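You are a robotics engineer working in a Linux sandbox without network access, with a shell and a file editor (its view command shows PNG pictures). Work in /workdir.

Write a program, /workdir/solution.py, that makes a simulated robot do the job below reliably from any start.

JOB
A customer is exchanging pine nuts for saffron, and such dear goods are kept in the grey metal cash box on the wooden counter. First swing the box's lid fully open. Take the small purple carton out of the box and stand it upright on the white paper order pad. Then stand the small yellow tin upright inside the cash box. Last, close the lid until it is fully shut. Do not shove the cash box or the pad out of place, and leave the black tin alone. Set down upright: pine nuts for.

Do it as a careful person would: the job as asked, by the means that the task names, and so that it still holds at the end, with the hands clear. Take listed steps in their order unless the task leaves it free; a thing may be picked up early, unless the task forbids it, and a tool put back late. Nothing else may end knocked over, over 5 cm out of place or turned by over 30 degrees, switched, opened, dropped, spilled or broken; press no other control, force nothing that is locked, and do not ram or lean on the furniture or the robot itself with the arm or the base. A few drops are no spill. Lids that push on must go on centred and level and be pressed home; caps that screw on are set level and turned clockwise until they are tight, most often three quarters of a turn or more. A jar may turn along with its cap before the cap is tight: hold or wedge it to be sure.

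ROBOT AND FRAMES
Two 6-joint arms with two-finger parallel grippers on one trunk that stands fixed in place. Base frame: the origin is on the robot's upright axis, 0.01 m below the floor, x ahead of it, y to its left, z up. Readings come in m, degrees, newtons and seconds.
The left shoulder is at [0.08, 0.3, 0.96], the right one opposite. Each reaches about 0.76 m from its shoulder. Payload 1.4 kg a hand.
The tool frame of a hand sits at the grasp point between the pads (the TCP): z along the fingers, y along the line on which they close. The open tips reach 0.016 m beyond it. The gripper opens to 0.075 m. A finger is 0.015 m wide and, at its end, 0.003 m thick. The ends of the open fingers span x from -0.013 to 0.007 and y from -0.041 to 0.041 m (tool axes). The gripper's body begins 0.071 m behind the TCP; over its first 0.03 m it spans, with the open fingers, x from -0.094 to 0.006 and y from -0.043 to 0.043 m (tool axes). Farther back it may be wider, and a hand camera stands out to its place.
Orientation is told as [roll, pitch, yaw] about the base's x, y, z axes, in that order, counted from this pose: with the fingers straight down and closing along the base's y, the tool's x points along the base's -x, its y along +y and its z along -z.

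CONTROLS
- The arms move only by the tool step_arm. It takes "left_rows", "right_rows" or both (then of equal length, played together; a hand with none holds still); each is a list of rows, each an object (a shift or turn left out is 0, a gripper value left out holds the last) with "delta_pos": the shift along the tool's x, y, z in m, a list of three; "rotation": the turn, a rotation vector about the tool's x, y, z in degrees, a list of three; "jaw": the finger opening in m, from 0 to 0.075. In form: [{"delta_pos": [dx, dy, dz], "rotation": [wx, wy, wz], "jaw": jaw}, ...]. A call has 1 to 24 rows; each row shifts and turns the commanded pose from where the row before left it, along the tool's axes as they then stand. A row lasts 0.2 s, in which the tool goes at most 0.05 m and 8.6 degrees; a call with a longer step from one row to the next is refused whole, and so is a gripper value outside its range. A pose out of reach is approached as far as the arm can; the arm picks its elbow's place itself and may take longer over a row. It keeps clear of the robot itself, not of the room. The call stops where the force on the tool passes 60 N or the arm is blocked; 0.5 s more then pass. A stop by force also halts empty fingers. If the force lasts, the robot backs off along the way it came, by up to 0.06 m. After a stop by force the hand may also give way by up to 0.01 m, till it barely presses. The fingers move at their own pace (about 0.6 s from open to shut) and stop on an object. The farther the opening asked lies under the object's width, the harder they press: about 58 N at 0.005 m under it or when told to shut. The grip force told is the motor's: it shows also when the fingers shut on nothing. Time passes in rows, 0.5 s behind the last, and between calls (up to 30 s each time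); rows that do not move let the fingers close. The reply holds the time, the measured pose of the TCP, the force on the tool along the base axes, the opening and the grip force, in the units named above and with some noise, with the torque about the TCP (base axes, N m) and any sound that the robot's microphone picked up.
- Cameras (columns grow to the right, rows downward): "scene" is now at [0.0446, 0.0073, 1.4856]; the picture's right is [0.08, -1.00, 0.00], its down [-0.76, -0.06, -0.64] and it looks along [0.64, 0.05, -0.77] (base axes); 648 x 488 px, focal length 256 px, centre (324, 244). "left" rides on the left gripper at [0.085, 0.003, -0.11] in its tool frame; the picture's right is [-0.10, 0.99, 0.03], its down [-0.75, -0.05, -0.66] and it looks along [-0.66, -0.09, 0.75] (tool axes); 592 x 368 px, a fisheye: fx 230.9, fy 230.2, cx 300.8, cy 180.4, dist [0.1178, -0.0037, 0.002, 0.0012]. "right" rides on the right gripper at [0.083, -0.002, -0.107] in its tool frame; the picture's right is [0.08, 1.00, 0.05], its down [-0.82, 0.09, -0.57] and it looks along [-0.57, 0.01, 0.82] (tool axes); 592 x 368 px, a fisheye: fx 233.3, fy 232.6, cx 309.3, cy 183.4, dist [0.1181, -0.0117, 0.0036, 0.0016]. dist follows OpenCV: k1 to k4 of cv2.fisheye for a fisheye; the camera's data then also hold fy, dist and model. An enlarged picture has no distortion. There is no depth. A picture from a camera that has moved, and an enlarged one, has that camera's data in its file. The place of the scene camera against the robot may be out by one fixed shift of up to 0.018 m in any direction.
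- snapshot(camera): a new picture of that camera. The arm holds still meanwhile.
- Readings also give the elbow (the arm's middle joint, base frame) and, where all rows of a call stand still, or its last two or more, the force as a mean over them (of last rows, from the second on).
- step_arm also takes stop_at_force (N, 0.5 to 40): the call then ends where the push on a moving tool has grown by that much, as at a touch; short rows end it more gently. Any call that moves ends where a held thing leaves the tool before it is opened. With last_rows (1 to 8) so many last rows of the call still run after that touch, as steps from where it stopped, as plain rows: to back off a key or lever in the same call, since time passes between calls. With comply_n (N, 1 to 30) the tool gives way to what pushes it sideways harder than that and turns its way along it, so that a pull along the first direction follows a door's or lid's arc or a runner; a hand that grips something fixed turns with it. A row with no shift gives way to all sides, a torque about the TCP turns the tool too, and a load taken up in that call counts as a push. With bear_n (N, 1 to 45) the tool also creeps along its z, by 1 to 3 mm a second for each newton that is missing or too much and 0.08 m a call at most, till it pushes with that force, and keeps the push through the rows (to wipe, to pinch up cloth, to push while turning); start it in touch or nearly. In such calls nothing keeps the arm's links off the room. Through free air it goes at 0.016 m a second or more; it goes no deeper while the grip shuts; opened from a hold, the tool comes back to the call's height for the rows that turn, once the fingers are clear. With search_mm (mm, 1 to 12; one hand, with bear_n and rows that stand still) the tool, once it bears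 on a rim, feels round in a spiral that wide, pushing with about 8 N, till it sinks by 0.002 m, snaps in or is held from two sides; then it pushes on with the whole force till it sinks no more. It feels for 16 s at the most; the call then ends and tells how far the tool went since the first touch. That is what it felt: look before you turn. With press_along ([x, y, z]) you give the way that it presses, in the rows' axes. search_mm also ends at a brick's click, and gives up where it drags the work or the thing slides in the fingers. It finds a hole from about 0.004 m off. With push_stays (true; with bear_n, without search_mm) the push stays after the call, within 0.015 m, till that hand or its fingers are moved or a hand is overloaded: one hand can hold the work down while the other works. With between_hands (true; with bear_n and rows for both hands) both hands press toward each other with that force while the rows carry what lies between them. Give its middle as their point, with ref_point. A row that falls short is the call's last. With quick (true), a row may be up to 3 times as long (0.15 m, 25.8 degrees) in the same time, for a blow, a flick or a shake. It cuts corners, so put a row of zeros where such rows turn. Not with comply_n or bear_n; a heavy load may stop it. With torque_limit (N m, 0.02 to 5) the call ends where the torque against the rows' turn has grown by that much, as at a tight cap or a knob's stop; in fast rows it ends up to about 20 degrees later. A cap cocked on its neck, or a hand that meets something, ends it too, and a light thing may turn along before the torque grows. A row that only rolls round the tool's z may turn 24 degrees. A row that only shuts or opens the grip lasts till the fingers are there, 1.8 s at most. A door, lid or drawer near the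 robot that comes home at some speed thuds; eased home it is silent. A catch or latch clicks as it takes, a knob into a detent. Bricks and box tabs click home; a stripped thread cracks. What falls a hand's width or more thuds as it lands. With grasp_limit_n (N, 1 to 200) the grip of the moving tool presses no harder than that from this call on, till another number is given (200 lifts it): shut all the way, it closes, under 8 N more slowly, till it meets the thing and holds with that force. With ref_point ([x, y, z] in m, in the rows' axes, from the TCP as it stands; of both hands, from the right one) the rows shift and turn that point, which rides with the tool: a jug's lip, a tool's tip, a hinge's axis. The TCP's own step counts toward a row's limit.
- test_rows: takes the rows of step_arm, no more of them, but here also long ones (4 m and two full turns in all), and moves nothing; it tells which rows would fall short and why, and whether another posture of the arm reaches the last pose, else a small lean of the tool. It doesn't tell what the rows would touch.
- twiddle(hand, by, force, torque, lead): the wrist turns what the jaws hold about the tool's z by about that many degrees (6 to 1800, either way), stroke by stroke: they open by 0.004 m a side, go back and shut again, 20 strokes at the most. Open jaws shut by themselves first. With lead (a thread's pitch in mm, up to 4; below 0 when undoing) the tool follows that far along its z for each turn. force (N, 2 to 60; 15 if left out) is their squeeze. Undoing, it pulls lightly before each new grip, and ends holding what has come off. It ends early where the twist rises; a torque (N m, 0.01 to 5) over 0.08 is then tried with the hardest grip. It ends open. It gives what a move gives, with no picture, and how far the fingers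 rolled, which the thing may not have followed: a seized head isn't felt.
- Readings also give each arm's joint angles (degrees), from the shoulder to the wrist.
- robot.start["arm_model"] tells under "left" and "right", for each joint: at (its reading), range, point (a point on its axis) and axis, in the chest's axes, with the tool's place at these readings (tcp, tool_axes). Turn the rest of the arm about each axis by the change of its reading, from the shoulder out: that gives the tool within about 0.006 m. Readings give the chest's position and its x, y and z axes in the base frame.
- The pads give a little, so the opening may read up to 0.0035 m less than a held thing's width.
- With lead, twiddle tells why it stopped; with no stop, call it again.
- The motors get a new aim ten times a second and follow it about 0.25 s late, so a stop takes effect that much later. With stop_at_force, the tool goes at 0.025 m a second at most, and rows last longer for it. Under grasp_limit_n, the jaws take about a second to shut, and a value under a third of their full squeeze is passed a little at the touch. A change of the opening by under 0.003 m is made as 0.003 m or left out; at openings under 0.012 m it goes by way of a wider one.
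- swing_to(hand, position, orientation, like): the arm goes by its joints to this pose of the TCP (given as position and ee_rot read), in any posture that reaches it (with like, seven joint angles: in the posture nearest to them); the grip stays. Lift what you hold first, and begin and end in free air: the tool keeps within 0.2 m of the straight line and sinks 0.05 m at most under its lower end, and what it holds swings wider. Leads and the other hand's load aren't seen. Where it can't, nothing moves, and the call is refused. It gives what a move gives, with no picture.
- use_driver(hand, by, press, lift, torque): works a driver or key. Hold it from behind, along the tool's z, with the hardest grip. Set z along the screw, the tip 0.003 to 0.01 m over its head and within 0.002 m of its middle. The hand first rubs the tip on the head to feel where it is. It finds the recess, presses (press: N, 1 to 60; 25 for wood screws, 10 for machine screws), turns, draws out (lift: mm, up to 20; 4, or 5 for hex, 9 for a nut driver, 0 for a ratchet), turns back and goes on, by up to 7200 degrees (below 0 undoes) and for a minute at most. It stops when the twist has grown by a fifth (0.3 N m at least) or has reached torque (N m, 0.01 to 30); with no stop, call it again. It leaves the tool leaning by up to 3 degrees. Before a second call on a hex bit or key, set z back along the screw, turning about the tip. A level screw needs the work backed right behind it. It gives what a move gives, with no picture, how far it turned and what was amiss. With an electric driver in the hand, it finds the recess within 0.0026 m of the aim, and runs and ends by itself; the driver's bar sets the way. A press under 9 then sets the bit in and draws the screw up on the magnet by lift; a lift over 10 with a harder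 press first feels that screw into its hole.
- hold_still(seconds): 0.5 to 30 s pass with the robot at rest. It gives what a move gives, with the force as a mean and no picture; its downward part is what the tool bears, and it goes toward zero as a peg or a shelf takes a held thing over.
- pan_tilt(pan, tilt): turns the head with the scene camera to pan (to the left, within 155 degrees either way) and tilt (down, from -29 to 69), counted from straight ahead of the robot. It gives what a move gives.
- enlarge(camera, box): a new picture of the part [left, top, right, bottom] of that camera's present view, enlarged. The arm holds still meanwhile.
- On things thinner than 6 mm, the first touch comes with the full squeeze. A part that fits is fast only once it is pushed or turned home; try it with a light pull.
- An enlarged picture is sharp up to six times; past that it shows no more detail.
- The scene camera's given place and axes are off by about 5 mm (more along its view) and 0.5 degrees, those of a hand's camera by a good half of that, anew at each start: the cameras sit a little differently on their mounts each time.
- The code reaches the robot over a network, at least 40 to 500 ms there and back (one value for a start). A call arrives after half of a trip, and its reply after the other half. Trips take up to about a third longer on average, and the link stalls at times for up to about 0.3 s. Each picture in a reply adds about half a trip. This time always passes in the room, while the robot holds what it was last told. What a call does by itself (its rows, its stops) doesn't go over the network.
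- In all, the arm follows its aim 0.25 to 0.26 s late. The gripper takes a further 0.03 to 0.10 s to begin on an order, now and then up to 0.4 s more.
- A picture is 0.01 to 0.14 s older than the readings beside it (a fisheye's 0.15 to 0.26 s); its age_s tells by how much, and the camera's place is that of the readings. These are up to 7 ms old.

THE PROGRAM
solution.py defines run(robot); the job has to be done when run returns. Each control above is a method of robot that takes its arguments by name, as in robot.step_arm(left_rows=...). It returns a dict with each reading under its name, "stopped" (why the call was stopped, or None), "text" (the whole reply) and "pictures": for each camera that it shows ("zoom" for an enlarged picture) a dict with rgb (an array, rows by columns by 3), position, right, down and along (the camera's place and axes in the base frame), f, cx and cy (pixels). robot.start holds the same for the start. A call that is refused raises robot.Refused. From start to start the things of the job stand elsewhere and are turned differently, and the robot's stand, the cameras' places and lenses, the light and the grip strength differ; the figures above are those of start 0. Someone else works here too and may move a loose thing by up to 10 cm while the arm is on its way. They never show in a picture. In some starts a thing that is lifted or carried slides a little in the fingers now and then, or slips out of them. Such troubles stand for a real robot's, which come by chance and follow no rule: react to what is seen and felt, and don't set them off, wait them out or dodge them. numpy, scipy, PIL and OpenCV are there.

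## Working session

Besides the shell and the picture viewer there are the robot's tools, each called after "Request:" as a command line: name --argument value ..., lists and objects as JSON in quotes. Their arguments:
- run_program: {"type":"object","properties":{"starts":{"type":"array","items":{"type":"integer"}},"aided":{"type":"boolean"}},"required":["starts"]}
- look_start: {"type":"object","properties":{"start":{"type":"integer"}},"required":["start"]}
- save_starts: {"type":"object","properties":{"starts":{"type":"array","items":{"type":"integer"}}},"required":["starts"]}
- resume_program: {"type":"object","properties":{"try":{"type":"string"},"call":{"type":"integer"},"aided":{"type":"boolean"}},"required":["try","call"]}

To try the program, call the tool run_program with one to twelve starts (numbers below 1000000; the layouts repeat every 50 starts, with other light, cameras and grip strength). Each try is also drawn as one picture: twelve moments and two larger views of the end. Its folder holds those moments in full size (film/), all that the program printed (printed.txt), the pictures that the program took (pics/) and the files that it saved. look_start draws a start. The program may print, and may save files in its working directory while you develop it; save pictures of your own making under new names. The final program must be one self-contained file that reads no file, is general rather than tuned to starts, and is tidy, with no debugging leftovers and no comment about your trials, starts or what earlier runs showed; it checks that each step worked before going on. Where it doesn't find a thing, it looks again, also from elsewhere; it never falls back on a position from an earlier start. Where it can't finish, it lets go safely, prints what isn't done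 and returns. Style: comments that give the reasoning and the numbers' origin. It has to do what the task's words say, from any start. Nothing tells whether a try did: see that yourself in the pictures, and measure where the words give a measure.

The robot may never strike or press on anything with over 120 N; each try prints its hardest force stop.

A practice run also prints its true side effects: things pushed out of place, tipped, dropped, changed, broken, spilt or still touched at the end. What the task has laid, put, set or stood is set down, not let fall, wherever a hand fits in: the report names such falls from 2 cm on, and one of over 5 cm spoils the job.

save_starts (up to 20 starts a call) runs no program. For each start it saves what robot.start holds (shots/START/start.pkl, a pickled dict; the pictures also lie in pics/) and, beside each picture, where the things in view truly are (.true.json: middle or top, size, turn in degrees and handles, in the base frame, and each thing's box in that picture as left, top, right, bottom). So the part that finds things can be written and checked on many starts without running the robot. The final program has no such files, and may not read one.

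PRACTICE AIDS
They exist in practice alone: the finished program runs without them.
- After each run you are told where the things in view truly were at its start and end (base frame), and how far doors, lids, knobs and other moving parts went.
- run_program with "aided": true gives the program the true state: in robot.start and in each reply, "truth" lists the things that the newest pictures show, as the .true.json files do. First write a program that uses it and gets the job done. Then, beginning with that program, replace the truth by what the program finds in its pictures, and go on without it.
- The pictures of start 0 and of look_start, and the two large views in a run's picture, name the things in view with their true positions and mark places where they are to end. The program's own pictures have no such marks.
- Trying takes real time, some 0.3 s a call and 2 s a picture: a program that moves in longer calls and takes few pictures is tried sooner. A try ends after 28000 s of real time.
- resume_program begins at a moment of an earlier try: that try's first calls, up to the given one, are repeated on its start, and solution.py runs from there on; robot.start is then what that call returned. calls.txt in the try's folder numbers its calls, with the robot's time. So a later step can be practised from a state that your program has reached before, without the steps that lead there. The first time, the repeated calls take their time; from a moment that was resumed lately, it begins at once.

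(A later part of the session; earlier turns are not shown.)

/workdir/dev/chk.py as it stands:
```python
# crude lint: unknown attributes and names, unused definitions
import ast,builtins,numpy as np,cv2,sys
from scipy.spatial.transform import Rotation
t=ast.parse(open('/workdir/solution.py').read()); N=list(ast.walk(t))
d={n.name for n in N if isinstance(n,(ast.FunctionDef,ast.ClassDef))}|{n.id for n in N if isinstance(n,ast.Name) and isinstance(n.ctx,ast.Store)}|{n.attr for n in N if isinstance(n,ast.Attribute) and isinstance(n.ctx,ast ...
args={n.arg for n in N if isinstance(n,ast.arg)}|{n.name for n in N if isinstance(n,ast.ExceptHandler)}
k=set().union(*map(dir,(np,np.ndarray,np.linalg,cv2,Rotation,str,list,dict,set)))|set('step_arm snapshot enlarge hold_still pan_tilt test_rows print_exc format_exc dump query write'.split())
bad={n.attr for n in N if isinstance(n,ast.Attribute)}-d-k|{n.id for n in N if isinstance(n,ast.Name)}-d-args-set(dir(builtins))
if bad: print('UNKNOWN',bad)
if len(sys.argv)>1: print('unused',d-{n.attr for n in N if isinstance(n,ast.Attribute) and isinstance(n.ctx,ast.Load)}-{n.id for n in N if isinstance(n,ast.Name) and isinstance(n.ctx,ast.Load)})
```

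Request:
run_program --starts '[150,152,154,156,157,160]' --aided true

```text
start 150: the program ran to its end; ended at 476 s after 377 calls; force stops 0; side effects: pinoli was dropped, not set down; pine nut tin was let fall 9 cm into its place; picture: runs/100_start150/film.png
truly, at the start (base frame, m): cash box lid middle [0.509, 0.063, 0.988], turned to -0.0 degrees (shut 0.0, open 105.0); saffron carton middle [0.491, 0.065, 0.944], turned 82.0 degrees; order pad middle [0.626, -0.152, 0.914], turned 174.0 degrees; pine nut tin middle [0.506, -0.137, 0.939], turned -167.0 degrees; pepper tin middle [0.435, -0.318, 0.939], turned 79.0 degrees; cash box middle [0.511, 0.063, 0.937], turned -98.0 degrees; cash register void key middle [0.656, -0.343, 1.078], slid to -0.0 (shut 0.0, open 0.004); cash register drawer release key middle [0.662, -0.395, 1.078], slid to -0.0 (shut 0.0, open 0.004); cash register drawer middle [0.683, -0.491, 0.944], slid to 0.0 (shut 0.0, open 0.24); cash register bag key middle [0.706, -0.337, 1.078], slid to -0.0 (shut 0.0, open 0.004)
truly, at the end (base frame, m): cash box lid middle [0.507, 0.059, 0.988], turned to -0.0 degrees (shut 0.0, open 105.0); saffron carton middle [0.628, -0.145, 0.948], turned 137.0 degrees; order pad middle [0.628, -0.151, 0.914], turned 174.0 degrees; pine nut tin middle [0.509, 0.057, 0.943], turned -154.0 degrees; cash box top [0.509, 0.058, 0.914], turned -99.0 degrees; pepper tin middle [0.435, -0.318, 0.939], turned 79.0 degrees; cash register drawer release key middle [0.662, -0.395, 1.078], slid to -0.0 (shut 0.0, open 0.004); cash register void key middle [0.656, -0.343, 1.078], slid to -0.0 (shut 0.0, open 0.004); cash register total key middle [0.675, -0.498, 1.078],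 slid to -0.0 (shut 0.0, open 0.004); cash register juice key middle [0.712, -0.388, 1.078], slid to -0.0 (shut 0.0, open 0.004); cash register bag key middle [0.706, -0.337, 1.078], slid to -0.0 (shut 0.0, open 0.004); cash register chestnuts key middle [0.718, -0.44, 1.078], slid to -0.0 (shut 0.0, open 0.004); cash register drawer middle [0.683, -0.491, 0.944], slid to 0.0 (shut 0.0, open 0.24)
truly, parts that move: cash box lid turns from 0 (shut) to 105 (open) degrees: -0 at the start, -0 to 105 on the way, -0 at the end; cash register void key slides from 0 (shut) to 4 (open) mm: -0 at the start, -0 to -0 on the way, -0 at the end; cash register drawer release key slides from 0 (shut) to 4 (open) mm: -0 at the start, -0 to -0 on the way, -0 at the end; cash register drawer slides from 0 (shut) to 240 (open) mm: 0 at the start, 0 to 0 on the way, 0 at the end; cash register bag key slides from 0 (shut) to 4 (open) mm: -0 at the start, -0 to -0 on the way, -0 at the end; cash register juice key slides from 0 (shut) to 4 (open) mm: -0 at the start, -0 to -0 on the way, -0 at the end; cash register total key slides from 0 (shut) to 4 (open) mm: -0 at the start, -0 to -0 on the way, -0 at the end; cash register chestnuts key slides from 0 (shut) to 4 (open) mm: -0 at the start, -0 to -0 on the way, -0 at the end
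Done.

start 152: the program ran to its end; ended at 523 s after 359 calls; force stops 0; side effects: none; picture: runs/100_start152/film.png
truly, at the start (base frame, m): cash box lid middle [0.603, 0.167, 0.987], turned to -0.0 degrees (shut 0.0, open 105.0); saffron carton middle [0.584, 0.171, 0.941], turned 78.0 degrees; order pad middle [0.576, -0.146, 0.91], turned 11.0 degrees; pine nut tin middle [0.411, -0.099, 0.936], turned 180.0 degrees; pepper tin middle [0.43, -0.199, 0.936], turned 132.0 degrees; cash box middle [0.605, 0.167, 0.934], turned -102.0 degrees; cash register drawer middle [0.647, -0.448, 0.941], slid to 0.0 (shut 0.0, open 0.24); cash register void key middle [0.648, -0.298, 1.075], slid to -0.0 (shut 0.0, open 0.004); cash register drawer release key middle [0.645, -0.35, 1.075], slid to -0.0 (shut 0.0, open 0.004); cash register total key middle [0.638, -0.454, 1.075], slid to -0.0 (shut 0.0, open 0.004); cash register bag key middle [0.698, -0.301, 1.075], slid to -0.0 (shut 0.0, open 0.004); cash register juice key middle [0.695, -0.353, 1.075], slid to -0.0 (shut 0.0, open 0.004); cash register chestnuts key middle [0.692, -0.405, 1.075], slid to -0.0 (shut 0.0, open 0.004)
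truly, at the end (base frame, m): cash box lid middle [0.615, 0.158, 0.987], turned to -0.0 degrees (shut 0.0, open 105.0); saffron carton middle [0.581, -0.146, 0.944], turned -4.0 degrees; order pad middle [0.576, -0.146, 0.91], turned 11.0 degrees; pine nut tin middle [0.594, 0.168, 0.94], turned -153.0 degrees; cash box top [0.617, 0.157, 0.911], turned -105.0 degrees; pepper tin middle [0.43, -0.199, 0.936], turned 132.0 degrees; cash register total key middle [0.638, -0.454, 1.075], slid to -0.0 (shut 0.0, open 0.004); cash register drawer release key middle [0.645, -0.35, 1.075], slid to -0.0 (shut 0.0, open 0.004); cash register void key middle [0.648, -0.298, 1.075], slid to -0.0 (shut 0.0, open 0.004); cash register drawer middle [0.647, -0.448, 0.941], slid to 0.0 (shut 0.0, open 0.24); cash register parsley key middle [0.688, -0.457, 1.075], slid to -0.0 (shut 0.0, open 0.004); cash register chestnuts key middle [0.692, -0.405, 1.075], slid to -0.0 (shut 0.0, open 0.004); cash register juice key middle [0.695, -0.353, 1.075], slid to -0.0 (shut 0.0, open 0.004); cash register bag key middle [0.698, -0.301, 1.075], slid to -0.0 (shut 0.0, open 0.004)
truly, parts that move: cash box lid turns from 0 (shut) to 105 (open) degrees: -0 at the start, -0 to 105 on the way, -0 at the end; cash register drawer slides from 0 (shut) to 240 (open) mm: 0 at the start, 0 to 0 on the way, 0 at the end; cash register void key slides from 0 (shut) to 4 (open) mm: -0 at the start, -0 to -0 on the way, -0 at the end; cash register drawer release key slides from 0 (shut) to 4 (open) mm: -0 at the start, -0 to -0 on the way, -0 at the end; cash register total key slides from 0 (shut) to 4 (open) mm: -0 at the start, -0 to -0 on the way, -0 at the end; cash register bag key slides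 from 0 (shut) to 4 (open) mm: -0 at the start, -0 to -0 on the way, -0 at the end; cash register juice key slides from 0 (shut) to 4 (open) mm: -0 at the start, -0 to -0 on the way, -0 at the end; cash register chestnuts key slides from 0 (shut) to 4 (open) mm: -0 at the start, -0 to -0 on the way, -0 at the end
Done.

start 154: the program ran to its end; ended at 689 s after 455 calls; force stops 0; side effects: none; picture: runs/100_start154/film.png
truly, at the start (base frame, m): cash box lid middle [0.654, 0.168, 0.99], turned to -0.0 degrees (shut 0.0, open 105.0); saffron carton middle [0.635, 0.168, 0.944], turned 90.0 degrees; order pad middle [0.662, -0.06, 0.914], turned -57.0 degrees; pine nut tin middle [0.493, -0.117, 0.939], turned 6.0 degrees; pepper tin middle [0.489, -0.195, 0.939], turned 89.0 degrees; cash box middle [0.656, 0.168, 0.938], turned -90.0 degrees; cash register drawer middle [0.721, -0.411, 0.944], slid to 0.0 (shut 0.0, open 0.24)
truly, at the end (base frame, m): cash box lid middle [0.659, 0.169, 0.99], turned to -0.0 degrees (shut 0.0, open 105.0); saffron carton middle [0.64, -0.066, 0.948], turned -32.0 degrees; order pad middle [0.662, -0.06, 0.914], turned -57.0 degrees; pine nut tin middle [0.652, 0.16, 0.944], turned 69.0 degrees; cash box top [0.661, 0.169, 0.914], turned -92.0 degrees; pepper tin middle [0.489, -0.195, 0.939], turned 89.0 degrees; cash register total key middle [0.712, -0.417, 1.078], slid to -0.0 (shut 0.0, open 0.004)
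truly, parts that move: cash box lid turns from 0 (shut) to 105 (open) degrees: -0 at the start, -0 to 105 on the way, -0 at the end; cash register drawer slides from 0 (shut) to 240 (open) mm: 0 at the start, 0 to 0 on the way, 0 at the end; cash register drawer release key slides from 0 (shut) to 4 (open) mm: -0 at the start, -0 to -0 on the way, -0 at the end; cash register void key slides from 0 (shut) to 4 (open) mm: -0 at the start, -0 to -0 on the way, -0 at the end; cash register total key slides from 0 (shut) to 4 (open) mm: -0 at the start, -0 to -0 on the way, -0 at the end; cash register juice key slides from 0 (shut) to 4 (open) mm: -0 at the start, -0 to -0 on the way, -0 at the end; cash register chestnuts key slides from 0 (shut) to 4 (open) mm: -0 at the start, -0 to -0 on the way, -0 at the end; cash register bag key slides from 0 (shut) to 4 (open) mm: -0 at the start, -0 to -0 on the way, -0 at the end
Done.

start 156: the program ran to its end; ended at 344 s after 266 calls; force stops 0; side effects: pinoli tipped; pinoli on the floor; pinoli was dropped, not set down; picture: runs/100_start156/film.png
truly, at the start (base frame, m): cash box lid middle [0.505, 0.047, 0.983], turned to -0.0 degrees (shut 0.0, open 105.0); saffron carton middle [0.489, 0.04, 0.942], turned 111.0 degrees; order pad middle [0.561, -0.221, 0.912], turned 72.0 degrees; pine nut tin middle [0.398, -0.216, 0.937], turned 122.0 degrees; pepper tin middle [0.39, -0.327, 0.937], turned 130.0 degrees; cash box middle [0.507, 0.047, 0.934], turned -69.0 degrees; cash register drawer release key middle [0.611, -0.417, 1.077], slid to -0.0 (shut 0.0, open 0.004); cash register void key middle [0.608, -0.365, 1.077], slid to -0.0 (shut 0.0, open 0.004); cash register total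 key middle [0.617, -0.521, 1.077], slid to -0.0 (shut 0.0, open 0.004); cash register drawer middle [0.625, -0.515, 0.943], slid to 0.0 (shut 0.0, open 0.24); cash register juice key middle [0.661, -0.414, 1.077], slid to -0.0 (shut 0.0, open 0.004); cash register chestnuts key middle [0.664, -0.466, 1.077], slid to -0.0 (shut 0.0, open 0.004); cash register bag key middle [0.658, -0.362, 1.077], slid to -0.0 (shut 0.0, open 0.004); cash register parsley key middle [0.667, -0.518, 1.077], slid to -0.0 (shut 0.0, open 0.004)
truly, at the end (base frame, m): cash box lid middle [0.628, 0.088, 1.04], turned to 105.0 degrees (shut 0.0, open 105.0); saffron carton middle [0.575, -0.23, 0.946], turned 56.0 degrees; order pad middle [0.563, -0.222, 0.912], turned 72.0 degrees; pine nut tin middle [0.267, -0.152, 0.031], turned -105.0 degrees; cash box top [0.508, 0.044, 0.912], turned -70.0 degrees; pepper tin middle [0.39, -0.327, 0.937], turned 130.0 degrees; cash register drawer release key middle [0.611, -0.417, 1.077], slid to -0.0 (shut 0.0, open 0.004); cash register void key middle [0.608, -0.365, 1.077], slid to -0.0 (shut 0.0, open 0.004); cash register total key middle [0.617, -0.521, 1.077], slid to -0.0 (shut 0.0, open 0.004); cash register juice key middle [0.661, -0.414, 1.077], slid to -0.0 (shut 0.0, open 0.004); cash register bag key middle [0.658, -0.362, 1.077], slid to -0.0 (shut 0.0, open 0.004); cash register chestnuts key middle [0.664, -0.466, 1.077], slid to -0.0 (shut 0.0, open 0.004); cash register drawer middle [0.625, -0.515, 0.943], slid to 0.0 (shut 0.0, open 0.24); cash register parsley key middle [0.667, -0.518, 1.077], slid to -0.0 (shut 0.0, open 0.004); cash register wine key middle [0.711, -0.412, 1.077], slid to -0.0 (shut 0.0, open 0.004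); cash register granita key middle [0.708, -0.36, 1.077], slid to -0.0 (shut 0.0, open 0.004)
truly, parts that move: cash box lid turns from 0 (shut) to 105 (open) degrees: -0 at the start, -0 to 105 on the way, 105 at the end; cash register drawer release key slides from 0 (shut) to 4 (open) mm: -0 at the start, -0 to -0 on the way, -0 at the end; cash register void key slides from 0 (shut) to 4 (open) mm: -0 at the start, -0 to -0 on the way, -0 at the end; cash register total key slides from 0 (shut) to 4 (open) mm: -0 at the start, -0 to -0 on the way, -0 at the end; cash register drawer slides from 0 (shut) to 240 (open) mm: 0 at the start, 0 to 0 on the way, 0 at the end; cash register juice key slides from 0 (shut) to 4 (open) mm: -0 at the start, -0 to -0 on the way, -0 at the end; cash register chestnuts key slides from 0 (shut) to 4 (open) mm: -0 at the start, -0 to -0 on the way, -0 at the end; cash register bag key slides from 0 (shut) to 4 (open) mm: -0 at the start, -0 to -0 on the way, -0 at the end
Not done: stand the tin in the box, shut the lid (the yellow tin is nowhere to be seen).

start 157: the program ran to its end; ended at 1261 s after 855 calls; force stops 0; side effects: zafferano tipped; zafferano was dropped, not set down; picture: runs/100_start157/film.png
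truly, at the start (base frame, m): cash box lid middle [0.581, 0.03, 0.965], turned to -0.0 degrees (shut 0.0, open 105.0); saffron carton middle [0.565, 0.028, 0.926], turned 95.0 degrees; order pad middle [0.631, -0.208, 0.896], turned 97.0 degrees; pine nut tin middle [0.529, -0.283, 0.921], turned -80.0 degrees; pepper tin middle [0.439, -0.346, 0.921], turned 68.0 degrees; cash box middle [0.584, 0.03, 0.917], turned -85.0 degrees; cash register void key middle [0.671, -0.401, 1.061], slid to -0.0 (shut 0.0, open 0.004); cash register drawer release key middle [0.672, -0.453, 1.061], slid to -0.0 (shut 0.0, open 0.004)
truly, at the end (base frame, m): cash box lid middle [0.706, 0.031, 1.019], turned to 105.0 degrees (shut 0.0, open 105.0); saffron carton middle [0.527, -0.131, 0.909], turned 167.0 degrees; order pad middle [0.631, -0.208, 0.896], turned 97.0 degrees; pine nut tin middle [0.525, -0.284, 0.921], turned -77.0 degrees; cash box top [0.583, 0.025, 0.896], turned -88.0 degrees; pepper tin middle [0.439, -0.346, 0.921], turned 68.0 degrees; cash register void key middle [0.671, -0.401, 1.061], slid to -0.0 (shut 0.0, open 0.004); cash register drawer release key middle [0.672, -0.453, 1.061], slid to -0.0 (shut 0.0, open 0.004); cash register total key middle [0.674, -0.557, 1.061], slid to -0.0 (shut 0.0, open 0.004); cash register bag key middle [0.721, -0.4, 1.061], slid to -0.0 (shut 0.0, open 0.004); cash register juice key middle [0.722, -0.452, 1.061], slid to -0.0 (shut 0.0, open 0.004)
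truly, parts that move: cash box lid turns from 0 (shut) to 105 (open) degrees: -0 at the start, -0 to 105 on the way, 105 at the end; cash register void key slides from 0 (shut) to 4 (open) mm: -0 at the start, -0 to -0 on the way, -0 at the end; cash register drawer release key slides from 0 (shut) to 4 (open) mm: -0 at the start, -0 to -0 on the way, -0 at the end; cash register bag key slides from 0 (shut) to 4 (open) mm: -0 at the start, -0 to -0 on the way, -0 at the end; cash register total key slides from 0 (shut) to 4 (open) mm: -0 at the start, -0 to -0 on the way, -0 at the end; cash register juice key slides from 0 (shut) to 4 (open) mm: -0 at the start, -0 to -0 on the way, -0 at the end; cash register granita key slides from 0 (shut) to 4 (open) mm: -0 at the start, -0 to -0 on the way, -0 at the end; cash register wine key slides from 0 (shut) to 4 (open) mm: -0 at the start, -0 to -0 on the way, -0 at the end
Not done: stand the carton on the pad, stand the tin in the box, shut the lid (the purple carton does not get to its place).

start 160: the program ran to its end; ended at 670 s after 441 calls; force stops 0; side effects: none; picture: runs/100_start160/film.png
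truly, at the start (base frame, m): cash box lid middle [0.551, 0.044, 0.977], turned to -0.0 degrees (shut 0.0, open 105.0); saffron carton middle [0.533, 0.047, 0.931], turned 80.0 degrees; order pad middle [0.553, -0.229, 0.9], turned 89.0 degrees; pine nut tin middle [0.4, -0.175, 0.925], turned 51.0 degrees; pepper tin middle [0.39, -0.324, 0.925], turned 107.0 degrees; cash box middle [0.553, 0.043, 0.924], turned -100.0 degrees; cash register drawer release key middle [0.61, -0.446, 1.065], slid to -0.0 (shut 0.0, open 0.004); cash register void key middle [0.612, -0.394, 1.065], slid to -0.0 (shut 0.0, open 0.004); cash register total key middle [0.606, -0.55, 1.065], slid to -0.0 (shut 0.0, open 0.004); cash register drawer middle [0.615, -0.544, 0.93], slid to 0.0 (shut 0.0, open 0.24); cash register juice key middle [0.66, -0.448, 1.065], slid to -0.0 (shut 0.0, open 0.004); cash register chestnuts key middle [0.658, -0.5, 1.065], slid to -0.0 (shut 0.0, open 0.004); cash register bag key middle [0.662, -0.396, 1.065], slid to -0.0 (shut 0.0, open 0.004); cash register parsley key middle [0.656, -0.552, 1.065], slid to -0.0 (shut 0.0, open 0.004)
truly, at the end (base frame, m): cash box lid middle [0.57, 0.047, 0.977], turned to -0.0 degrees (shut 0.0, open 105.0); saffron carton middle [0.554, -0.225, 0.935], turned 10.0 degrees; order pad middle [0.553, -0.23, 0.9], turned 88.0 degrees; pine nut tin middle [0.559, 0.034, 0.929], turned 22.0 degrees; cash box top [0.572, 0.046, 0.9], turned -106.0 degrees; pepper tin middle [0.39, -0.324, 0.925], turned 107.0 degrees; cash register drawer release key middle [0.61, -0.446, 1.065], slid to -0.0 (shut 0.0, open 0.004); cash register void key middle [0.612, -0.394, 1.065], slid to -0.0 (shut 0.0, open 0.004);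 cash register total key middle [0.606, -0.55, 1.065], slid to -0.0 (shut 0.0, open 0.004); cash register juice key middle [0.66, -0.448, 1.065], slid to -0.0 (shut 0.0, open 0.004); cash register bag key middle [0.662, -0.396, 1.065], slid to -0.0 (shut 0.0, open 0.004); cash register chestnuts key middle [0.658, -0.5, 1.065], slid to -0.0 (shut 0.0, open 0.004); cash register parsley key middle [0.656, -0.552, 1.065], slid to -0.0 (shut 0.0, open 0.004); cash register drawer middle [0.615, -0.544, 0.93], slid to 0.0 (shut 0.0, open 0.24); cash register wine key middle [0.71, -0.45, 1.065], slid to -0.0 (shut 0.0, open 0.004); cash register granita key middle [0.712, -0.398, 1.065], slid to -0.0 (shut 0.0, open 0.004)
truly, parts that move: cash box lid turns from 0 (shut) to 105 (open) degrees: -0 at the start, -0 to 105 on the way, -0 at the end; cash register drawer release key slides from 0 (shut) to 4 (open) mm: -0 at the start, -0 to -0 on the way, -0 at the end; cash register void key slides from 0 (shut) to 4 (open) mm: -0 at the start, -0 to -0 on the way, -0 at the end; cash register total key slides from 0 (shut) to 4 (open) mm: -0 at the start, -0 to -0 on the way, -0 at the end; cash register drawer slides from 0 (shut) to 240 (open) mm: 0 at the start, 0 to 0 on the way, 0 at the end; cash register juice key slides from 0 (shut) to 4 (open) mm: -0 at the start, -0 to -0 on the way, -0 at the end; cash register chestnuts key slides from 0 (shut) to 4 (open) mm: -0 at the start, -0 to -0 on the way, -0 at the end; cash register bag key slides from 0 (shut) to 4 (open) mm: -0 at the start, -0 to -0 on the way, -0 at the end
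Done.
```

```bash
cd /workdir; ls; ls runs 2>/dev/null | tail -20; cat dev/g.sh; cat dev/build.sh; cat dev/x_drop.py; wc -l src/*.py
```

```text
dev
old
pics
runs
shots
solution.py
src
start0
097_start136
097_start137
097_start138
097_start139
097_start140
097_start141
099_start134
099_start139
099_start142
099_start143
099_start145
099_start146
099_start148
099_start149
100_start150
100_start152
100_start154
100_start156
100_start157
100_start160
# logs of a run (default: the last), only the lines that match a pattern
cd /workdir; n=$1; [ "$n" = "-" ] && n=$(ls runs | tail -1 | cut -c1-3)
for r in runs/$n*; do echo "== $r"; grep -v '^ ' $r/log.txt | grep -E "$2" | sed 's/lid 105.0 box/B/; s/  */ /g; s/\[ /[/g; s/ \]/]/g' | sed "${4:-s/ carton \[.*//; s/ tin \[.*//}" | cut -c1-${3:-190}; done
cd /workdir; cat src/[a-z]_*.py $1 dev/dbg.py > solution.py; python dev/chk.py

_set_down, _DROPPED = Errand.set_down, set()
def _sd(self):
    arm = self.arm; g = np.random.default_rng(int(arm.robot.start['left_position'][2] * 1e4) + int(arm.robot.start['right_position'][0] * 1e4))
    kind = Tin if g.random() < 0.7 else Carton
    if type(self.thing) is kind and not _DROPPED and _T['cash box lid']['now'] > 90:
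        _DROPPED.add(1); rows0 = arm.rows
        def rows(*a):
            r = rows0(*a); k = g.integers(len(r)); say('!! drop at', k, len(r)); del arm.rows
            r[k]['jaw'] = OPEN
            return r + [{'jaw': OPEN}, {'jaw': 0.01}]
        arm.rows = rows
    return _set_down(self)
Errand.set_down = _sd
   59 src/a_base.py
  401 src/b_see.py
  274 src/c_arm.py
   53 src/d_head.py
  409 src/e_lid.py
  259 src/f_carry.py
  132 src/g_job.py
 1587 total
```

```bash
cd /workdir; cat src/a_base.py src/f_carry.py src/g_job.py
```

```text
from collections import namedtuple
from contextlib import suppress
from itertools import product

import cv2
import numpy as np
from scipy.interpolate import RegularGridInterpolator
from scipy.ndimage import distance_transform_edt, gaussian_filter1d, label, map_coordinates
from scipy.optimize import least_squares
from scipy.spatial.transform import Rotation

UP = np.array([0.0, 0.0, 1.0])
COUNTER = 0.90              # a shop counter's usual height; each hand corrects it by sight and touch


class Failure(Exception):
    """A step that cannot be finished."""


# ---------------------------------------------------------------- geometry

def unit(vector):
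    vector = np.asarray(vector, float)
    return vector / np.linalg.norm(vector)


def rotvec(matrix):
    return Rotation.from_matrix(matrix).as_rotvec(degrees=True)


def from_rotvec(degrees):
    return cv2.Rodrigues(np.radians(degrees))[0]


def turn(axis, degrees):
    return from_rotvec(unit(axis) * degrees)


def level(heading):
    """The level unit vector with this heading (degrees left of straight ahead)."""
    return np.array([np.cos(np.radians(heading)), np.sin(np.radians(heading)), 0])


def heading_of(vector):
    return np.degrees(np.arctan2(vector[1], vector[0]))


def wrap(degrees, period=360):
    return (degrees + period / 2) % period - period / 2


def ramp(values, zero, one):
    return np.clip((values - zero) / (one - zero), 0, 1)


def grid(xs, ys, zs):
    return np.array(list(product(xs, ys, zs)), float)


# ---------------------------------------------------------------- carrying things

LIFT = 0.085                # carried things clear the tins and the box's wall (0.06) though the arm sags
TILTS = (-45, -40, 10, 18, 25, 32, 40, 45, 50, 55, 60)  # those that lie 90 degrees apart can stand a thing up
AWKWARD, HOPELESS = 40, 150     # costs of a trip from which a detour is sought, and from which it is given up

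# A stance is the TCP's x, y and z with the hand's heading and tilt.
Grip = namedtuple("Grip", "cost arm stance width opening bite")


def pose_of(stance):
    return stance[:3], hand_axes(*stance[3:])


def shifted(stance, by):
    return stance + [*by, 0, 0]


def grip_stance(thing, heading, tilt, past, below):
    """A lying thing is taken nearer to its top end, and the fingertips stay off the counter."""
    spot = thing.foot + 0.008 * thing.axes[:, 2] + past * np.sign(tilt) * level(heading)
    return np.array([*spot[:2], thing.foot[2] + max(thing.height - below, TIP + 0.008), heading, tilt])


def within_reach(arm, stance):
    return np.array([*arm.reachable(*pose_of(stance)), *stance[3:]])


class Room:
    """What stands on the counter, as a cloud of points, and how a hand can get in between."""

    def __init__(self, view, box, solids, harmless):
        """solids and harmless are lists of the points of known things."""
        pitch, heights = 0.012, COUNTER + np.arange(0, 0.25, 0.03)
        xs, ys = np.arange(0.22, 0.85, pitch), np.arange(-0.55, box.foot[1] + 0.08, pitch)
        points = grid(xs, ys, heights).reshape(len(xs), len(ys), -1, 3)
        filled = view.sample(cv2.blur(view.wood * ramp(view.light, -1.1, -0.7), (5, 5)), points) < 0.45
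        # The floor may have the colour of wood too, but the counter is the largest patch of it.
        patches = label(~filled[..., 0])[0]
        counter = patches == np.bincount(patches[patches > 0]).argmax()
        free = distance_transform_edt(np.pad(counter, 1), pitch)[1:-1, 1:-1] > 0.045
        behind_edge = np.logical_or.accumulate(counter)
        # The counter's front edge looks like 2 cm more of its top.
        inland = distance_transform_edt(behind_edge, pitch) - 0.02
        self.inland = RegularGridInterpolator((xs, ys), inland, bounds_error=False, fill_value=1.0)
        free &= (inland > 0.045) & (xs[:, None] < 0.62) & (ys > -0.32)
        self.free_spots = [spot for spot in points[::3, ::3, 0][free[::3, ::3]]
                           if np.linalg.norm(np.vstack(solids) - spot, axis=1).min() > 0.045]
        # Unknown things stand where neither wood nor a known thing shows. They are as high
        # as a tin at least, and may reach up for as long as no wood shows behind them.
        filled &= behind_edge[..., None]
        for known in solids + harmless:
            screen = Screen(view.eye, known.mean(0))
            filled[filled] = beyond_outline(screen.hull(known), screen.flat(points[filled])) > 0.008
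        columns = np.logical_and.accumulate(filled, axis=2)
        columns[..., :3] = columns[..., :1]
        self.points = np.vstack([points[columns], *solids])

    def strain(self, arm, stance, opening):
        """The cost of going down to a stance: joints near their limits, things near the hand, awkward angles."""
        bearing, own = arm.bearing_of(stance[:3]), shifted(stance, arm.offset)
        position, axes = pose_of(own)
        slack = arm.slack([(position + 0.005 * UP, axes)])
        if slack < 2 or stance[2] + axes[2] @ CAMERA < COUNTER + 0.025:
            return np.inf
        high = within_reach(arm, shifted(own, LIFT * UP))
        slack = min(slack, arm.slack([pose_of(high)]))
        if slack < 2:
            return np.inf
        spare = arm.slack([pose_of(shifted(own, 0.025 * UP + 0.02 * level(bearing)))])
        near = self.points[np.linalg.norm(self.points - stance[:3], axis=1) < 0.3] + arm.offset
        gap = min(hand_gap(near, *pose_of(each), opening) for each in (own, high))
        return (8 * ramp(slack, 8, 0) + 22 * ramp(spare, 5, -40) + 10 * ramp(gap, 0.025, 0)
                + 3000 * max(0.004 - gap, 0) + 0.2 * abs(stance[4] - 25) + 0.04 * abs(stance[3] - bearing))

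    def grips(self, arms, things, wanted=None):
        """The cheapest grips on any of the things, the first being preferred.

        They are sorted by what cannot change while a thing is carried: the arm,
        the gripped width, the bite and the way in which the thing's top points in the hand.
        """
        best = {}
        for arm, thing, tilt in product(arms, things, TILTS):
            bearing = arm.bearing_of(thing.foot)
            # A tin that slips may roll a hand's length, so spots near the counter's edge cost more.
            spot_cost = (20 * ramp(self.inland(thing.foot[:2])[0], 0.12, 0.05)
                         + 200 * min(np.linalg.norm(thing.foot - things[0].foot), 0.06))
            for (heading, width), bite in product(thing.holds(), thing.bites()[:1 + (tilt >= 40)]):
                key = arm, width, bite, *np.round(thing.axes[:, 2] @ hand_axes(heading, tilt), 2)
                if wanted is not None and key not in wanted:
                    continue
                stance = grip_stance(thing, bearing + wrap(heading - bearing), tilt, *bite)
                # Wide jaws forgive more error of aim, narrow ones fit in beside a wall.
                for opening in {min(width + play, OPEN) for play in (0.012, 0.026)}:
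                    cost = (spot_cost + self.strain(arm, stance, opening) + 400 * (width + 0.026 - opening)
                            + 8 * thing.bites().index(bite))
                    if cost < (best[key].cost if key in best else HOPELESS):
                        best[key] = Grip(cost, arm, stance, width, opening, bite)
        return best

    def plan(self, arms, thing, goals, stops):
        """The cost of the trip and the grips with which to take the thing and to set it down.

        It goes upright to one of the goals, or else to a stop from which the
        other hand, or the same in a better posture, can take it on.
        """
        def placed(spots, lie=UPRIGHT):
            return [type(thing)(spot, heading, thing.scale, lie) for spot in spots for heading in thing.headings(lie)]

        def trip(starts, ends):
            return min(((starts[key].cost + ends[key].cost, starts[key], ends[key]) for key in starts if key in ends),
                       key=lambda option: option[0], default=(np.inf, None, None))

        # A thing that has fallen over is first stood up, wherever that is easy.
        here = self.grips(arms, [thing])
        there = self.grips(arms, placed(goals if thing.lie == UPRIGHT else [*goals, *stops]))
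        best = trip(here, there)
        self.info = f"direct {best[0]:.0f}"
        for stop in placed(stops, ON_FACE if thing.lie == ON_HEAD else thing.lie) if best[0] > AWKWARD else ():
            cost, take, put = trip(here, self.grips(arms, [stop], here))
            if cost + 20 < best[0]:
                cost += 20 + trip(self.grips(arms, [stop], there), there)[0]
                best = min(best, (cost, take, put), key=lambda option: option[0])
        return best

    def go(self, arm, end, **options):
        """Move through the air to a stance, drawing the hand in on the way as far as keeps it clear."""
        heading, fingers = heading_of(np.cross(arm.aim_axes[:, 1], UP)), arm.aim_axes[:, 2]
        start = np.array([*arm.aim, heading, heading_of((-fingers[2], fingers @ level(heading)))])

        def path(pulls):
            corners = [start, *(shifted(stance, -pull * level(arm.bearing_of(stance[:3])))
                                for stance, pull in zip((start, end), pulls)), end]
            return [within_reach(arm, stance) for first, second in zip(corners, corners[1:])
                    for stance in np.linspace(first, second, 1 + int(np.ceil(
                        max(abs(second - first) / [0.02, 0.02, 0.02, 7, 7]))))[1:]]

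        def risk(stances):
            poses = [pose_of(stance) for stance in stances]
            gaps = np.array([hand_gap(self.points + arm.offset, *pose, OPEN) for pose in poses])
            return (np.maximum(1 - gaps / 0.04, 0) ** 2).sum() + 0.01 * len(poses) + max(-arm.slack(poses), 0)

        stances = min(map(path, product((0, 0.05, 0.1, 0.16), repeat=2)), key=risk)
        say("go", len(stances), risk(stances))
        arm.follow([pose_of(stance) for stance in stances], **options)


class Errand:
    """Takes one thing with one hand and stands it elsewhere."""

    def __init__(self, room, thing, take, put):
        self.room, self.thing, self.take, self.put, self.arm = room, thing, take, put, take.arm

    def do(self):
        """True if the thing was set down, and so did not slip out on the way."""
        done = self.pick_up() and self.set_down()
        self.room.go(self.arm, self.arm.home, jaw=OPEN)
        return done

    def sight(self, expected, reach):
        """Where the hand's camera sees the thing, or None."""
        view = self.arm.look()
        # The cameras sit differently on their brackets; some need more distance to see so far down.
        for _ in range(3):
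            if not view.shows(expected.middle):
                self.arm.shift(-0.025 * level(self.take.stance[3]), step=0.01)
                view = self.arm.look()
        image = expected.colour(view)
        score, seen = expected.best_shift(view, image, Screen(view.eye, expected.middle).axes, reach)
        for _ in range(2):
            seen, share = seen.fitted(view, image, (0.02, 0.02, 0.02, 8, 0.01, 5))
        note("hand", view, seen, share)
        say("sight", (seen.foot - expected.foot) * 1000, seen.heading - expected.heading, float(seen.lie[0]), score, share, self.arm.squint * 1000)
        if score < 0.2 or share < 0.15:
            return None
        # If the thing seems to lean, it is the hand that does, by up to 6 degrees that it does not read.
        plumb = from_rotvec(np.degrees(np.cross(seen.axes @ expected.axes[2], UP)))
        middle = self.arm.position + plumb @ (seen.middle - self.arm.position)
        return type(seen)(expected.foot + middle - expected.middle, seen.heading, expected.scale, expected.lie)

    def over(self, thing, height):
        heading, tilt = self.take.stance[3:] + [thing.heading - self.thing.heading, 0]
        return shifted(grip_stance(thing, heading, tilt, *self.take.bite), height * UP)

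    def rise(self):
        """Go straight up from where the hand is, as far as the reach lets it."""
        arm, axes = self.arm, self.arm.aim_axes
        low = np.array([*arm.aim[:2], arm.position[2]])
        arm.follow([(arm.reachable(low + height * UP, axes), axes) for height in np.linspace(0.01, LIFT + 0.01, 6)],
                   step=0.01)

    def pick_up(self):
        """False if it has to be planned anew."""
        arm, take = self.arm, self.take
        seen = self.thing.moved(arm.offset)
        self.room.go(arm, shifted(self.over(seen, LIFT), -0.04 * level(take.stance[3])), jaw=take.opening)
        seen = self.sight(seen, 0.045)
        if seen is None:
            return False
        # A large difference from the head's view means that the thing has been moved, unless it repeats.
        offset = seen.foot - self.thing.foot
        surprise = min(np.linalg.norm((offset - known)[:2]) for known in (arm.offset, arm.doubted_offset))
        arm.doubted_offset = offset
        say("offset", offset * 1000)
        if surprise > 0.028:
            return False
        arm.offset = offset
        if arm.slack([pose_of(shifted(grip.stance, offset)) for grip in (take, self.put)]) < 0:
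            return False
        across = level(take.stance[3] + 90)
        # The jaws open only some mm wider than the carton is long; if a tip lands on it, try to either side.
        for aside in (0, 0, 0.003, -0.003):
            arm.move(*pose_of(within_reach(arm, self.over(seen, 0.052))), step=0.01)
            seen = self.sight(seen, 0.02)
            if seen is None:
                return False
            target, axes = pose_of(shifted(self.over(seen, 0), aside * across))
            arm.move(arm.aim, axes)
            arm.settle(target, 0.001, across[None])
            if arm.lower(target, steer=0.6):
                break
        else:
            self.rise()
            return False
        arm.offset = seen.foot - self.thing.foot
        say("down", (arm.position - target) * 1000)
        note("down", arm.look(), seen, 0)
        arm.set_jaws(0, grasp_limit_n=seen.squeeze)
        say("gripped", arm.width, take.width)
        if abs(arm.width - take.width) > 0.009:
            arm.set_jaws(take.opening)
            self.rise()
            return False
        self.rise()
        return self.holding()

    def holding(self):
        say("holding", self.arm.width)
        return self.arm.width > self.take.width - 0.012

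    def set_down(self):
        arm = self.arm
        stance = shifted(self.put.stance, arm.offset)
        self.room.go(arm, shifted(stance, (LIFT + 0.01) * UP))
        if not self.holding():
            return False
        arm.follow([pose_of(within_reach(arm, shifted(stance, height * UP))) for height in (0.07, 0.05)], step=0.01)
        if self.holding() and arm.lower(stance[:3] + 0.015 * UP, steer=0.6):
            arm.lower(stance[:3] - 0.03 * UP)
        say("standing", (arm.position - stance[:3]) * 1000)
        held = self.holding()
        arm.shift(0.005 * UP)
        arm.set_jaws(self.put.opening)
        say("released")
        self.rise()
        say("risen")
        return held


# ---------------------------------------------------------------- the job

TRIES = 3


class Job:
    def __init__(self, robot):
        self.head, self.left, self.right = Head(robot), Arm(robot, "left"), Arm(robot, "right")
        self.arms = self.left, self.right
        self.lid = self.pad = self.lock_offset = None
        self.lid_is_up = False

    def find(self, kind):
        """Look for a thing with the head, then with the head turned, then with each hand."""
        for direction in ((), (12, 56), (-28, 44)):
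            self.head.look(*direction)
            if thing := self.head.find(kind):
                return thing
        for arm in self.arms:
            arm.travel(arm.base + [0.3, -0.05 * arm.outward, 0.2], hand_axes(-35 * arm.outward, 35))
            thing = search(arm.look(), kind)
            arm.park()
            if thing:
                return thing
        raise Failure(f"the {kind.name} is nowhere to be seen")

    def track_box(self):
        """Follow the box by its lock, which shows whether the lid is up or down."""
        self.head.look()
        box = self.lid.seen
        if lock := self.head.lock_of(box):
            self.lid.follow_box(box.moved(lock.foot - self.lock_offset - box.foot))
        say("pushed", (self.lid.seen.foot - box.foot) * 1000)

    def bring(self, kind, goals, arrived):
        """Carry a thing, in several legs if need be, until it has been set down and the head sees it stand there."""
        box, set_down = self.lid.seen, True
        for _ in range(12):
            thing = self.find(kind)
            if self.pad.is_gone(self.head.view):
                self.pad = self.find(Pad)
            if set_down and thing.lie == UPRIGHT and arrived(thing):
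                return
            other = self.head.find(Tin if kind is Carton else Carton)
            solids = [box.cloud(Box.STOP * self.lid_is_up), *([other.points()] if other else [])]
            room = Room(self.head.view, box, solids, [self.pad.points(), thing.points()])
            floor = box.at(grid((-0.01, -0.03), (-0.04, -0.065), [0.004]))
            stops = [*room.free_spots, *(floor if self.lid_is_up else [])]
            cost, take, put = room.plan(self.arms, thing, goals(room, thing), stops)
            say("plan", room.info, cost, take and (take.arm.side, float(take.width)), take and take.stance * [100, 100, 100, 1, 1], put and put.stance * [100, 100, 100, 1, 1])
            if take is None or take.cost + put.cost > HOPELESS:
                raise Failure(f"no hand can bring the {kind.name} to its place")
            set_down = Errand(room, thing, take, put).do()
        raise Failure(f"the {kind.name} does not get to its place")

    def open_lid(self):
        self.right.park()
        self.left.park()
        self.pad = self.find(Pad)
        place = self.find(Box).foot
        for attempt in range(TRIES):
            box = self.find(Box)
            if np.linalg.norm(box.foot - place) > 0.035:
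                raise Failure("another try would shove the cash box out of place")
            self.lid = swinger = Swinger(self.left, self.head, box)
            self.lock_offset = (self.head.lock_of(box) or box.lock()).foot - box.foot
            lifter = Lifter(self.right, self.head, box)
            catch = Catch(swinger, lifter)
            catch.spread(0.03 + 0.007 * attempt)
            self.bring(Tin, lambda room, tin: lifter.clear_spots(room.free_spots, tin), lifter.is_clear_of)
            if catch.open(place):
                swinger.swing_up(Catch.AJAR)
            else:
                self.left.withdraw()
            self.track_box()
            self.lid_is_up = self.head.sees_lid_up(swinger.seen)
            if self.lid_is_up:
                for hand in (swinger, lifter):
                    hand.arm.offset = (hand.box.foot - hand.seen.foot) @ hand.ahead * hand.ahead
                return
        raise Failure("the lid does not come up")

    def take_carton_out(self, margin=0.018):
        """It has arrived when its middle is so far inside the pad's edges; 0.018 is half its thickness."""
        def spots(*_):
            """The pad's middle, or a little short of it at the end of the reach."""
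            nearer = -level(self.right.bearing_of(self.pad.foot))
            return [self.pad.foot + self.pad.height * UP + by * nearer for by in (0, 0.01, 0.02)]

        def on_pad(carton):
            """The head takes it to stand on the counter, so on the pad it is a little nearer than it seems."""
            ray = self.head.view.eye - self.pad.foot
            return self.pad.covers(carton.foot + ray * self.pad.height / ray[2], margin)

        self.bring(Carton, spots, on_pad)

    def put_tin_in(self):
        box = self.lid.seen
        self.bring(Tin, lambda *_: box.at(grid((-0.005, -0.025), (0, -0.03, -0.06), [0.004])),
                   lambda tin: box.covers(tin.foot, 0.015))
        # Make sure that nothing has upset the carton meanwhile.
        self.take_carton_out(margin=0.01)

    def close_lid(self):
        self.track_box()
        self.lid.close()

    def stand_clear(self):
        """Ease off, set down what a hand still carries, let go and park."""
        move_together({arm: arm.attainable(arm.position, arm.axes) for arm in self.arms})
        for arm in self.arms:
            # Carton and tin are wider than any part of the lid that is pinched.
            if arm.squeeze > 3 and arm.width > 0.025:
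                arm.lower(COUNTER * UP)
            arm.set_jaws(min(arm.width + 0.02, OPEN))
        for arm in self.arms:
            arm.withdraw()


def run(robot):
    job = Job(robot)
    steps = [("open the lid", job.open_lid), ("stand the carton on the pad", job.take_carton_out),
             ("stand the tin in the box", job.put_tin_in), ("shut the lid", job.close_lid)]
    for number, (_, step) in enumerate(steps):
        try:
            step()
        except (Failure, robot.Refused) as trouble:
            with suppress(robot.Refused):
                job.stand_clear()
            print(f"Not done: {', '.join(name for name, _ in steps[number:])} ({trouble}).")
            return
    print("Done.")
```

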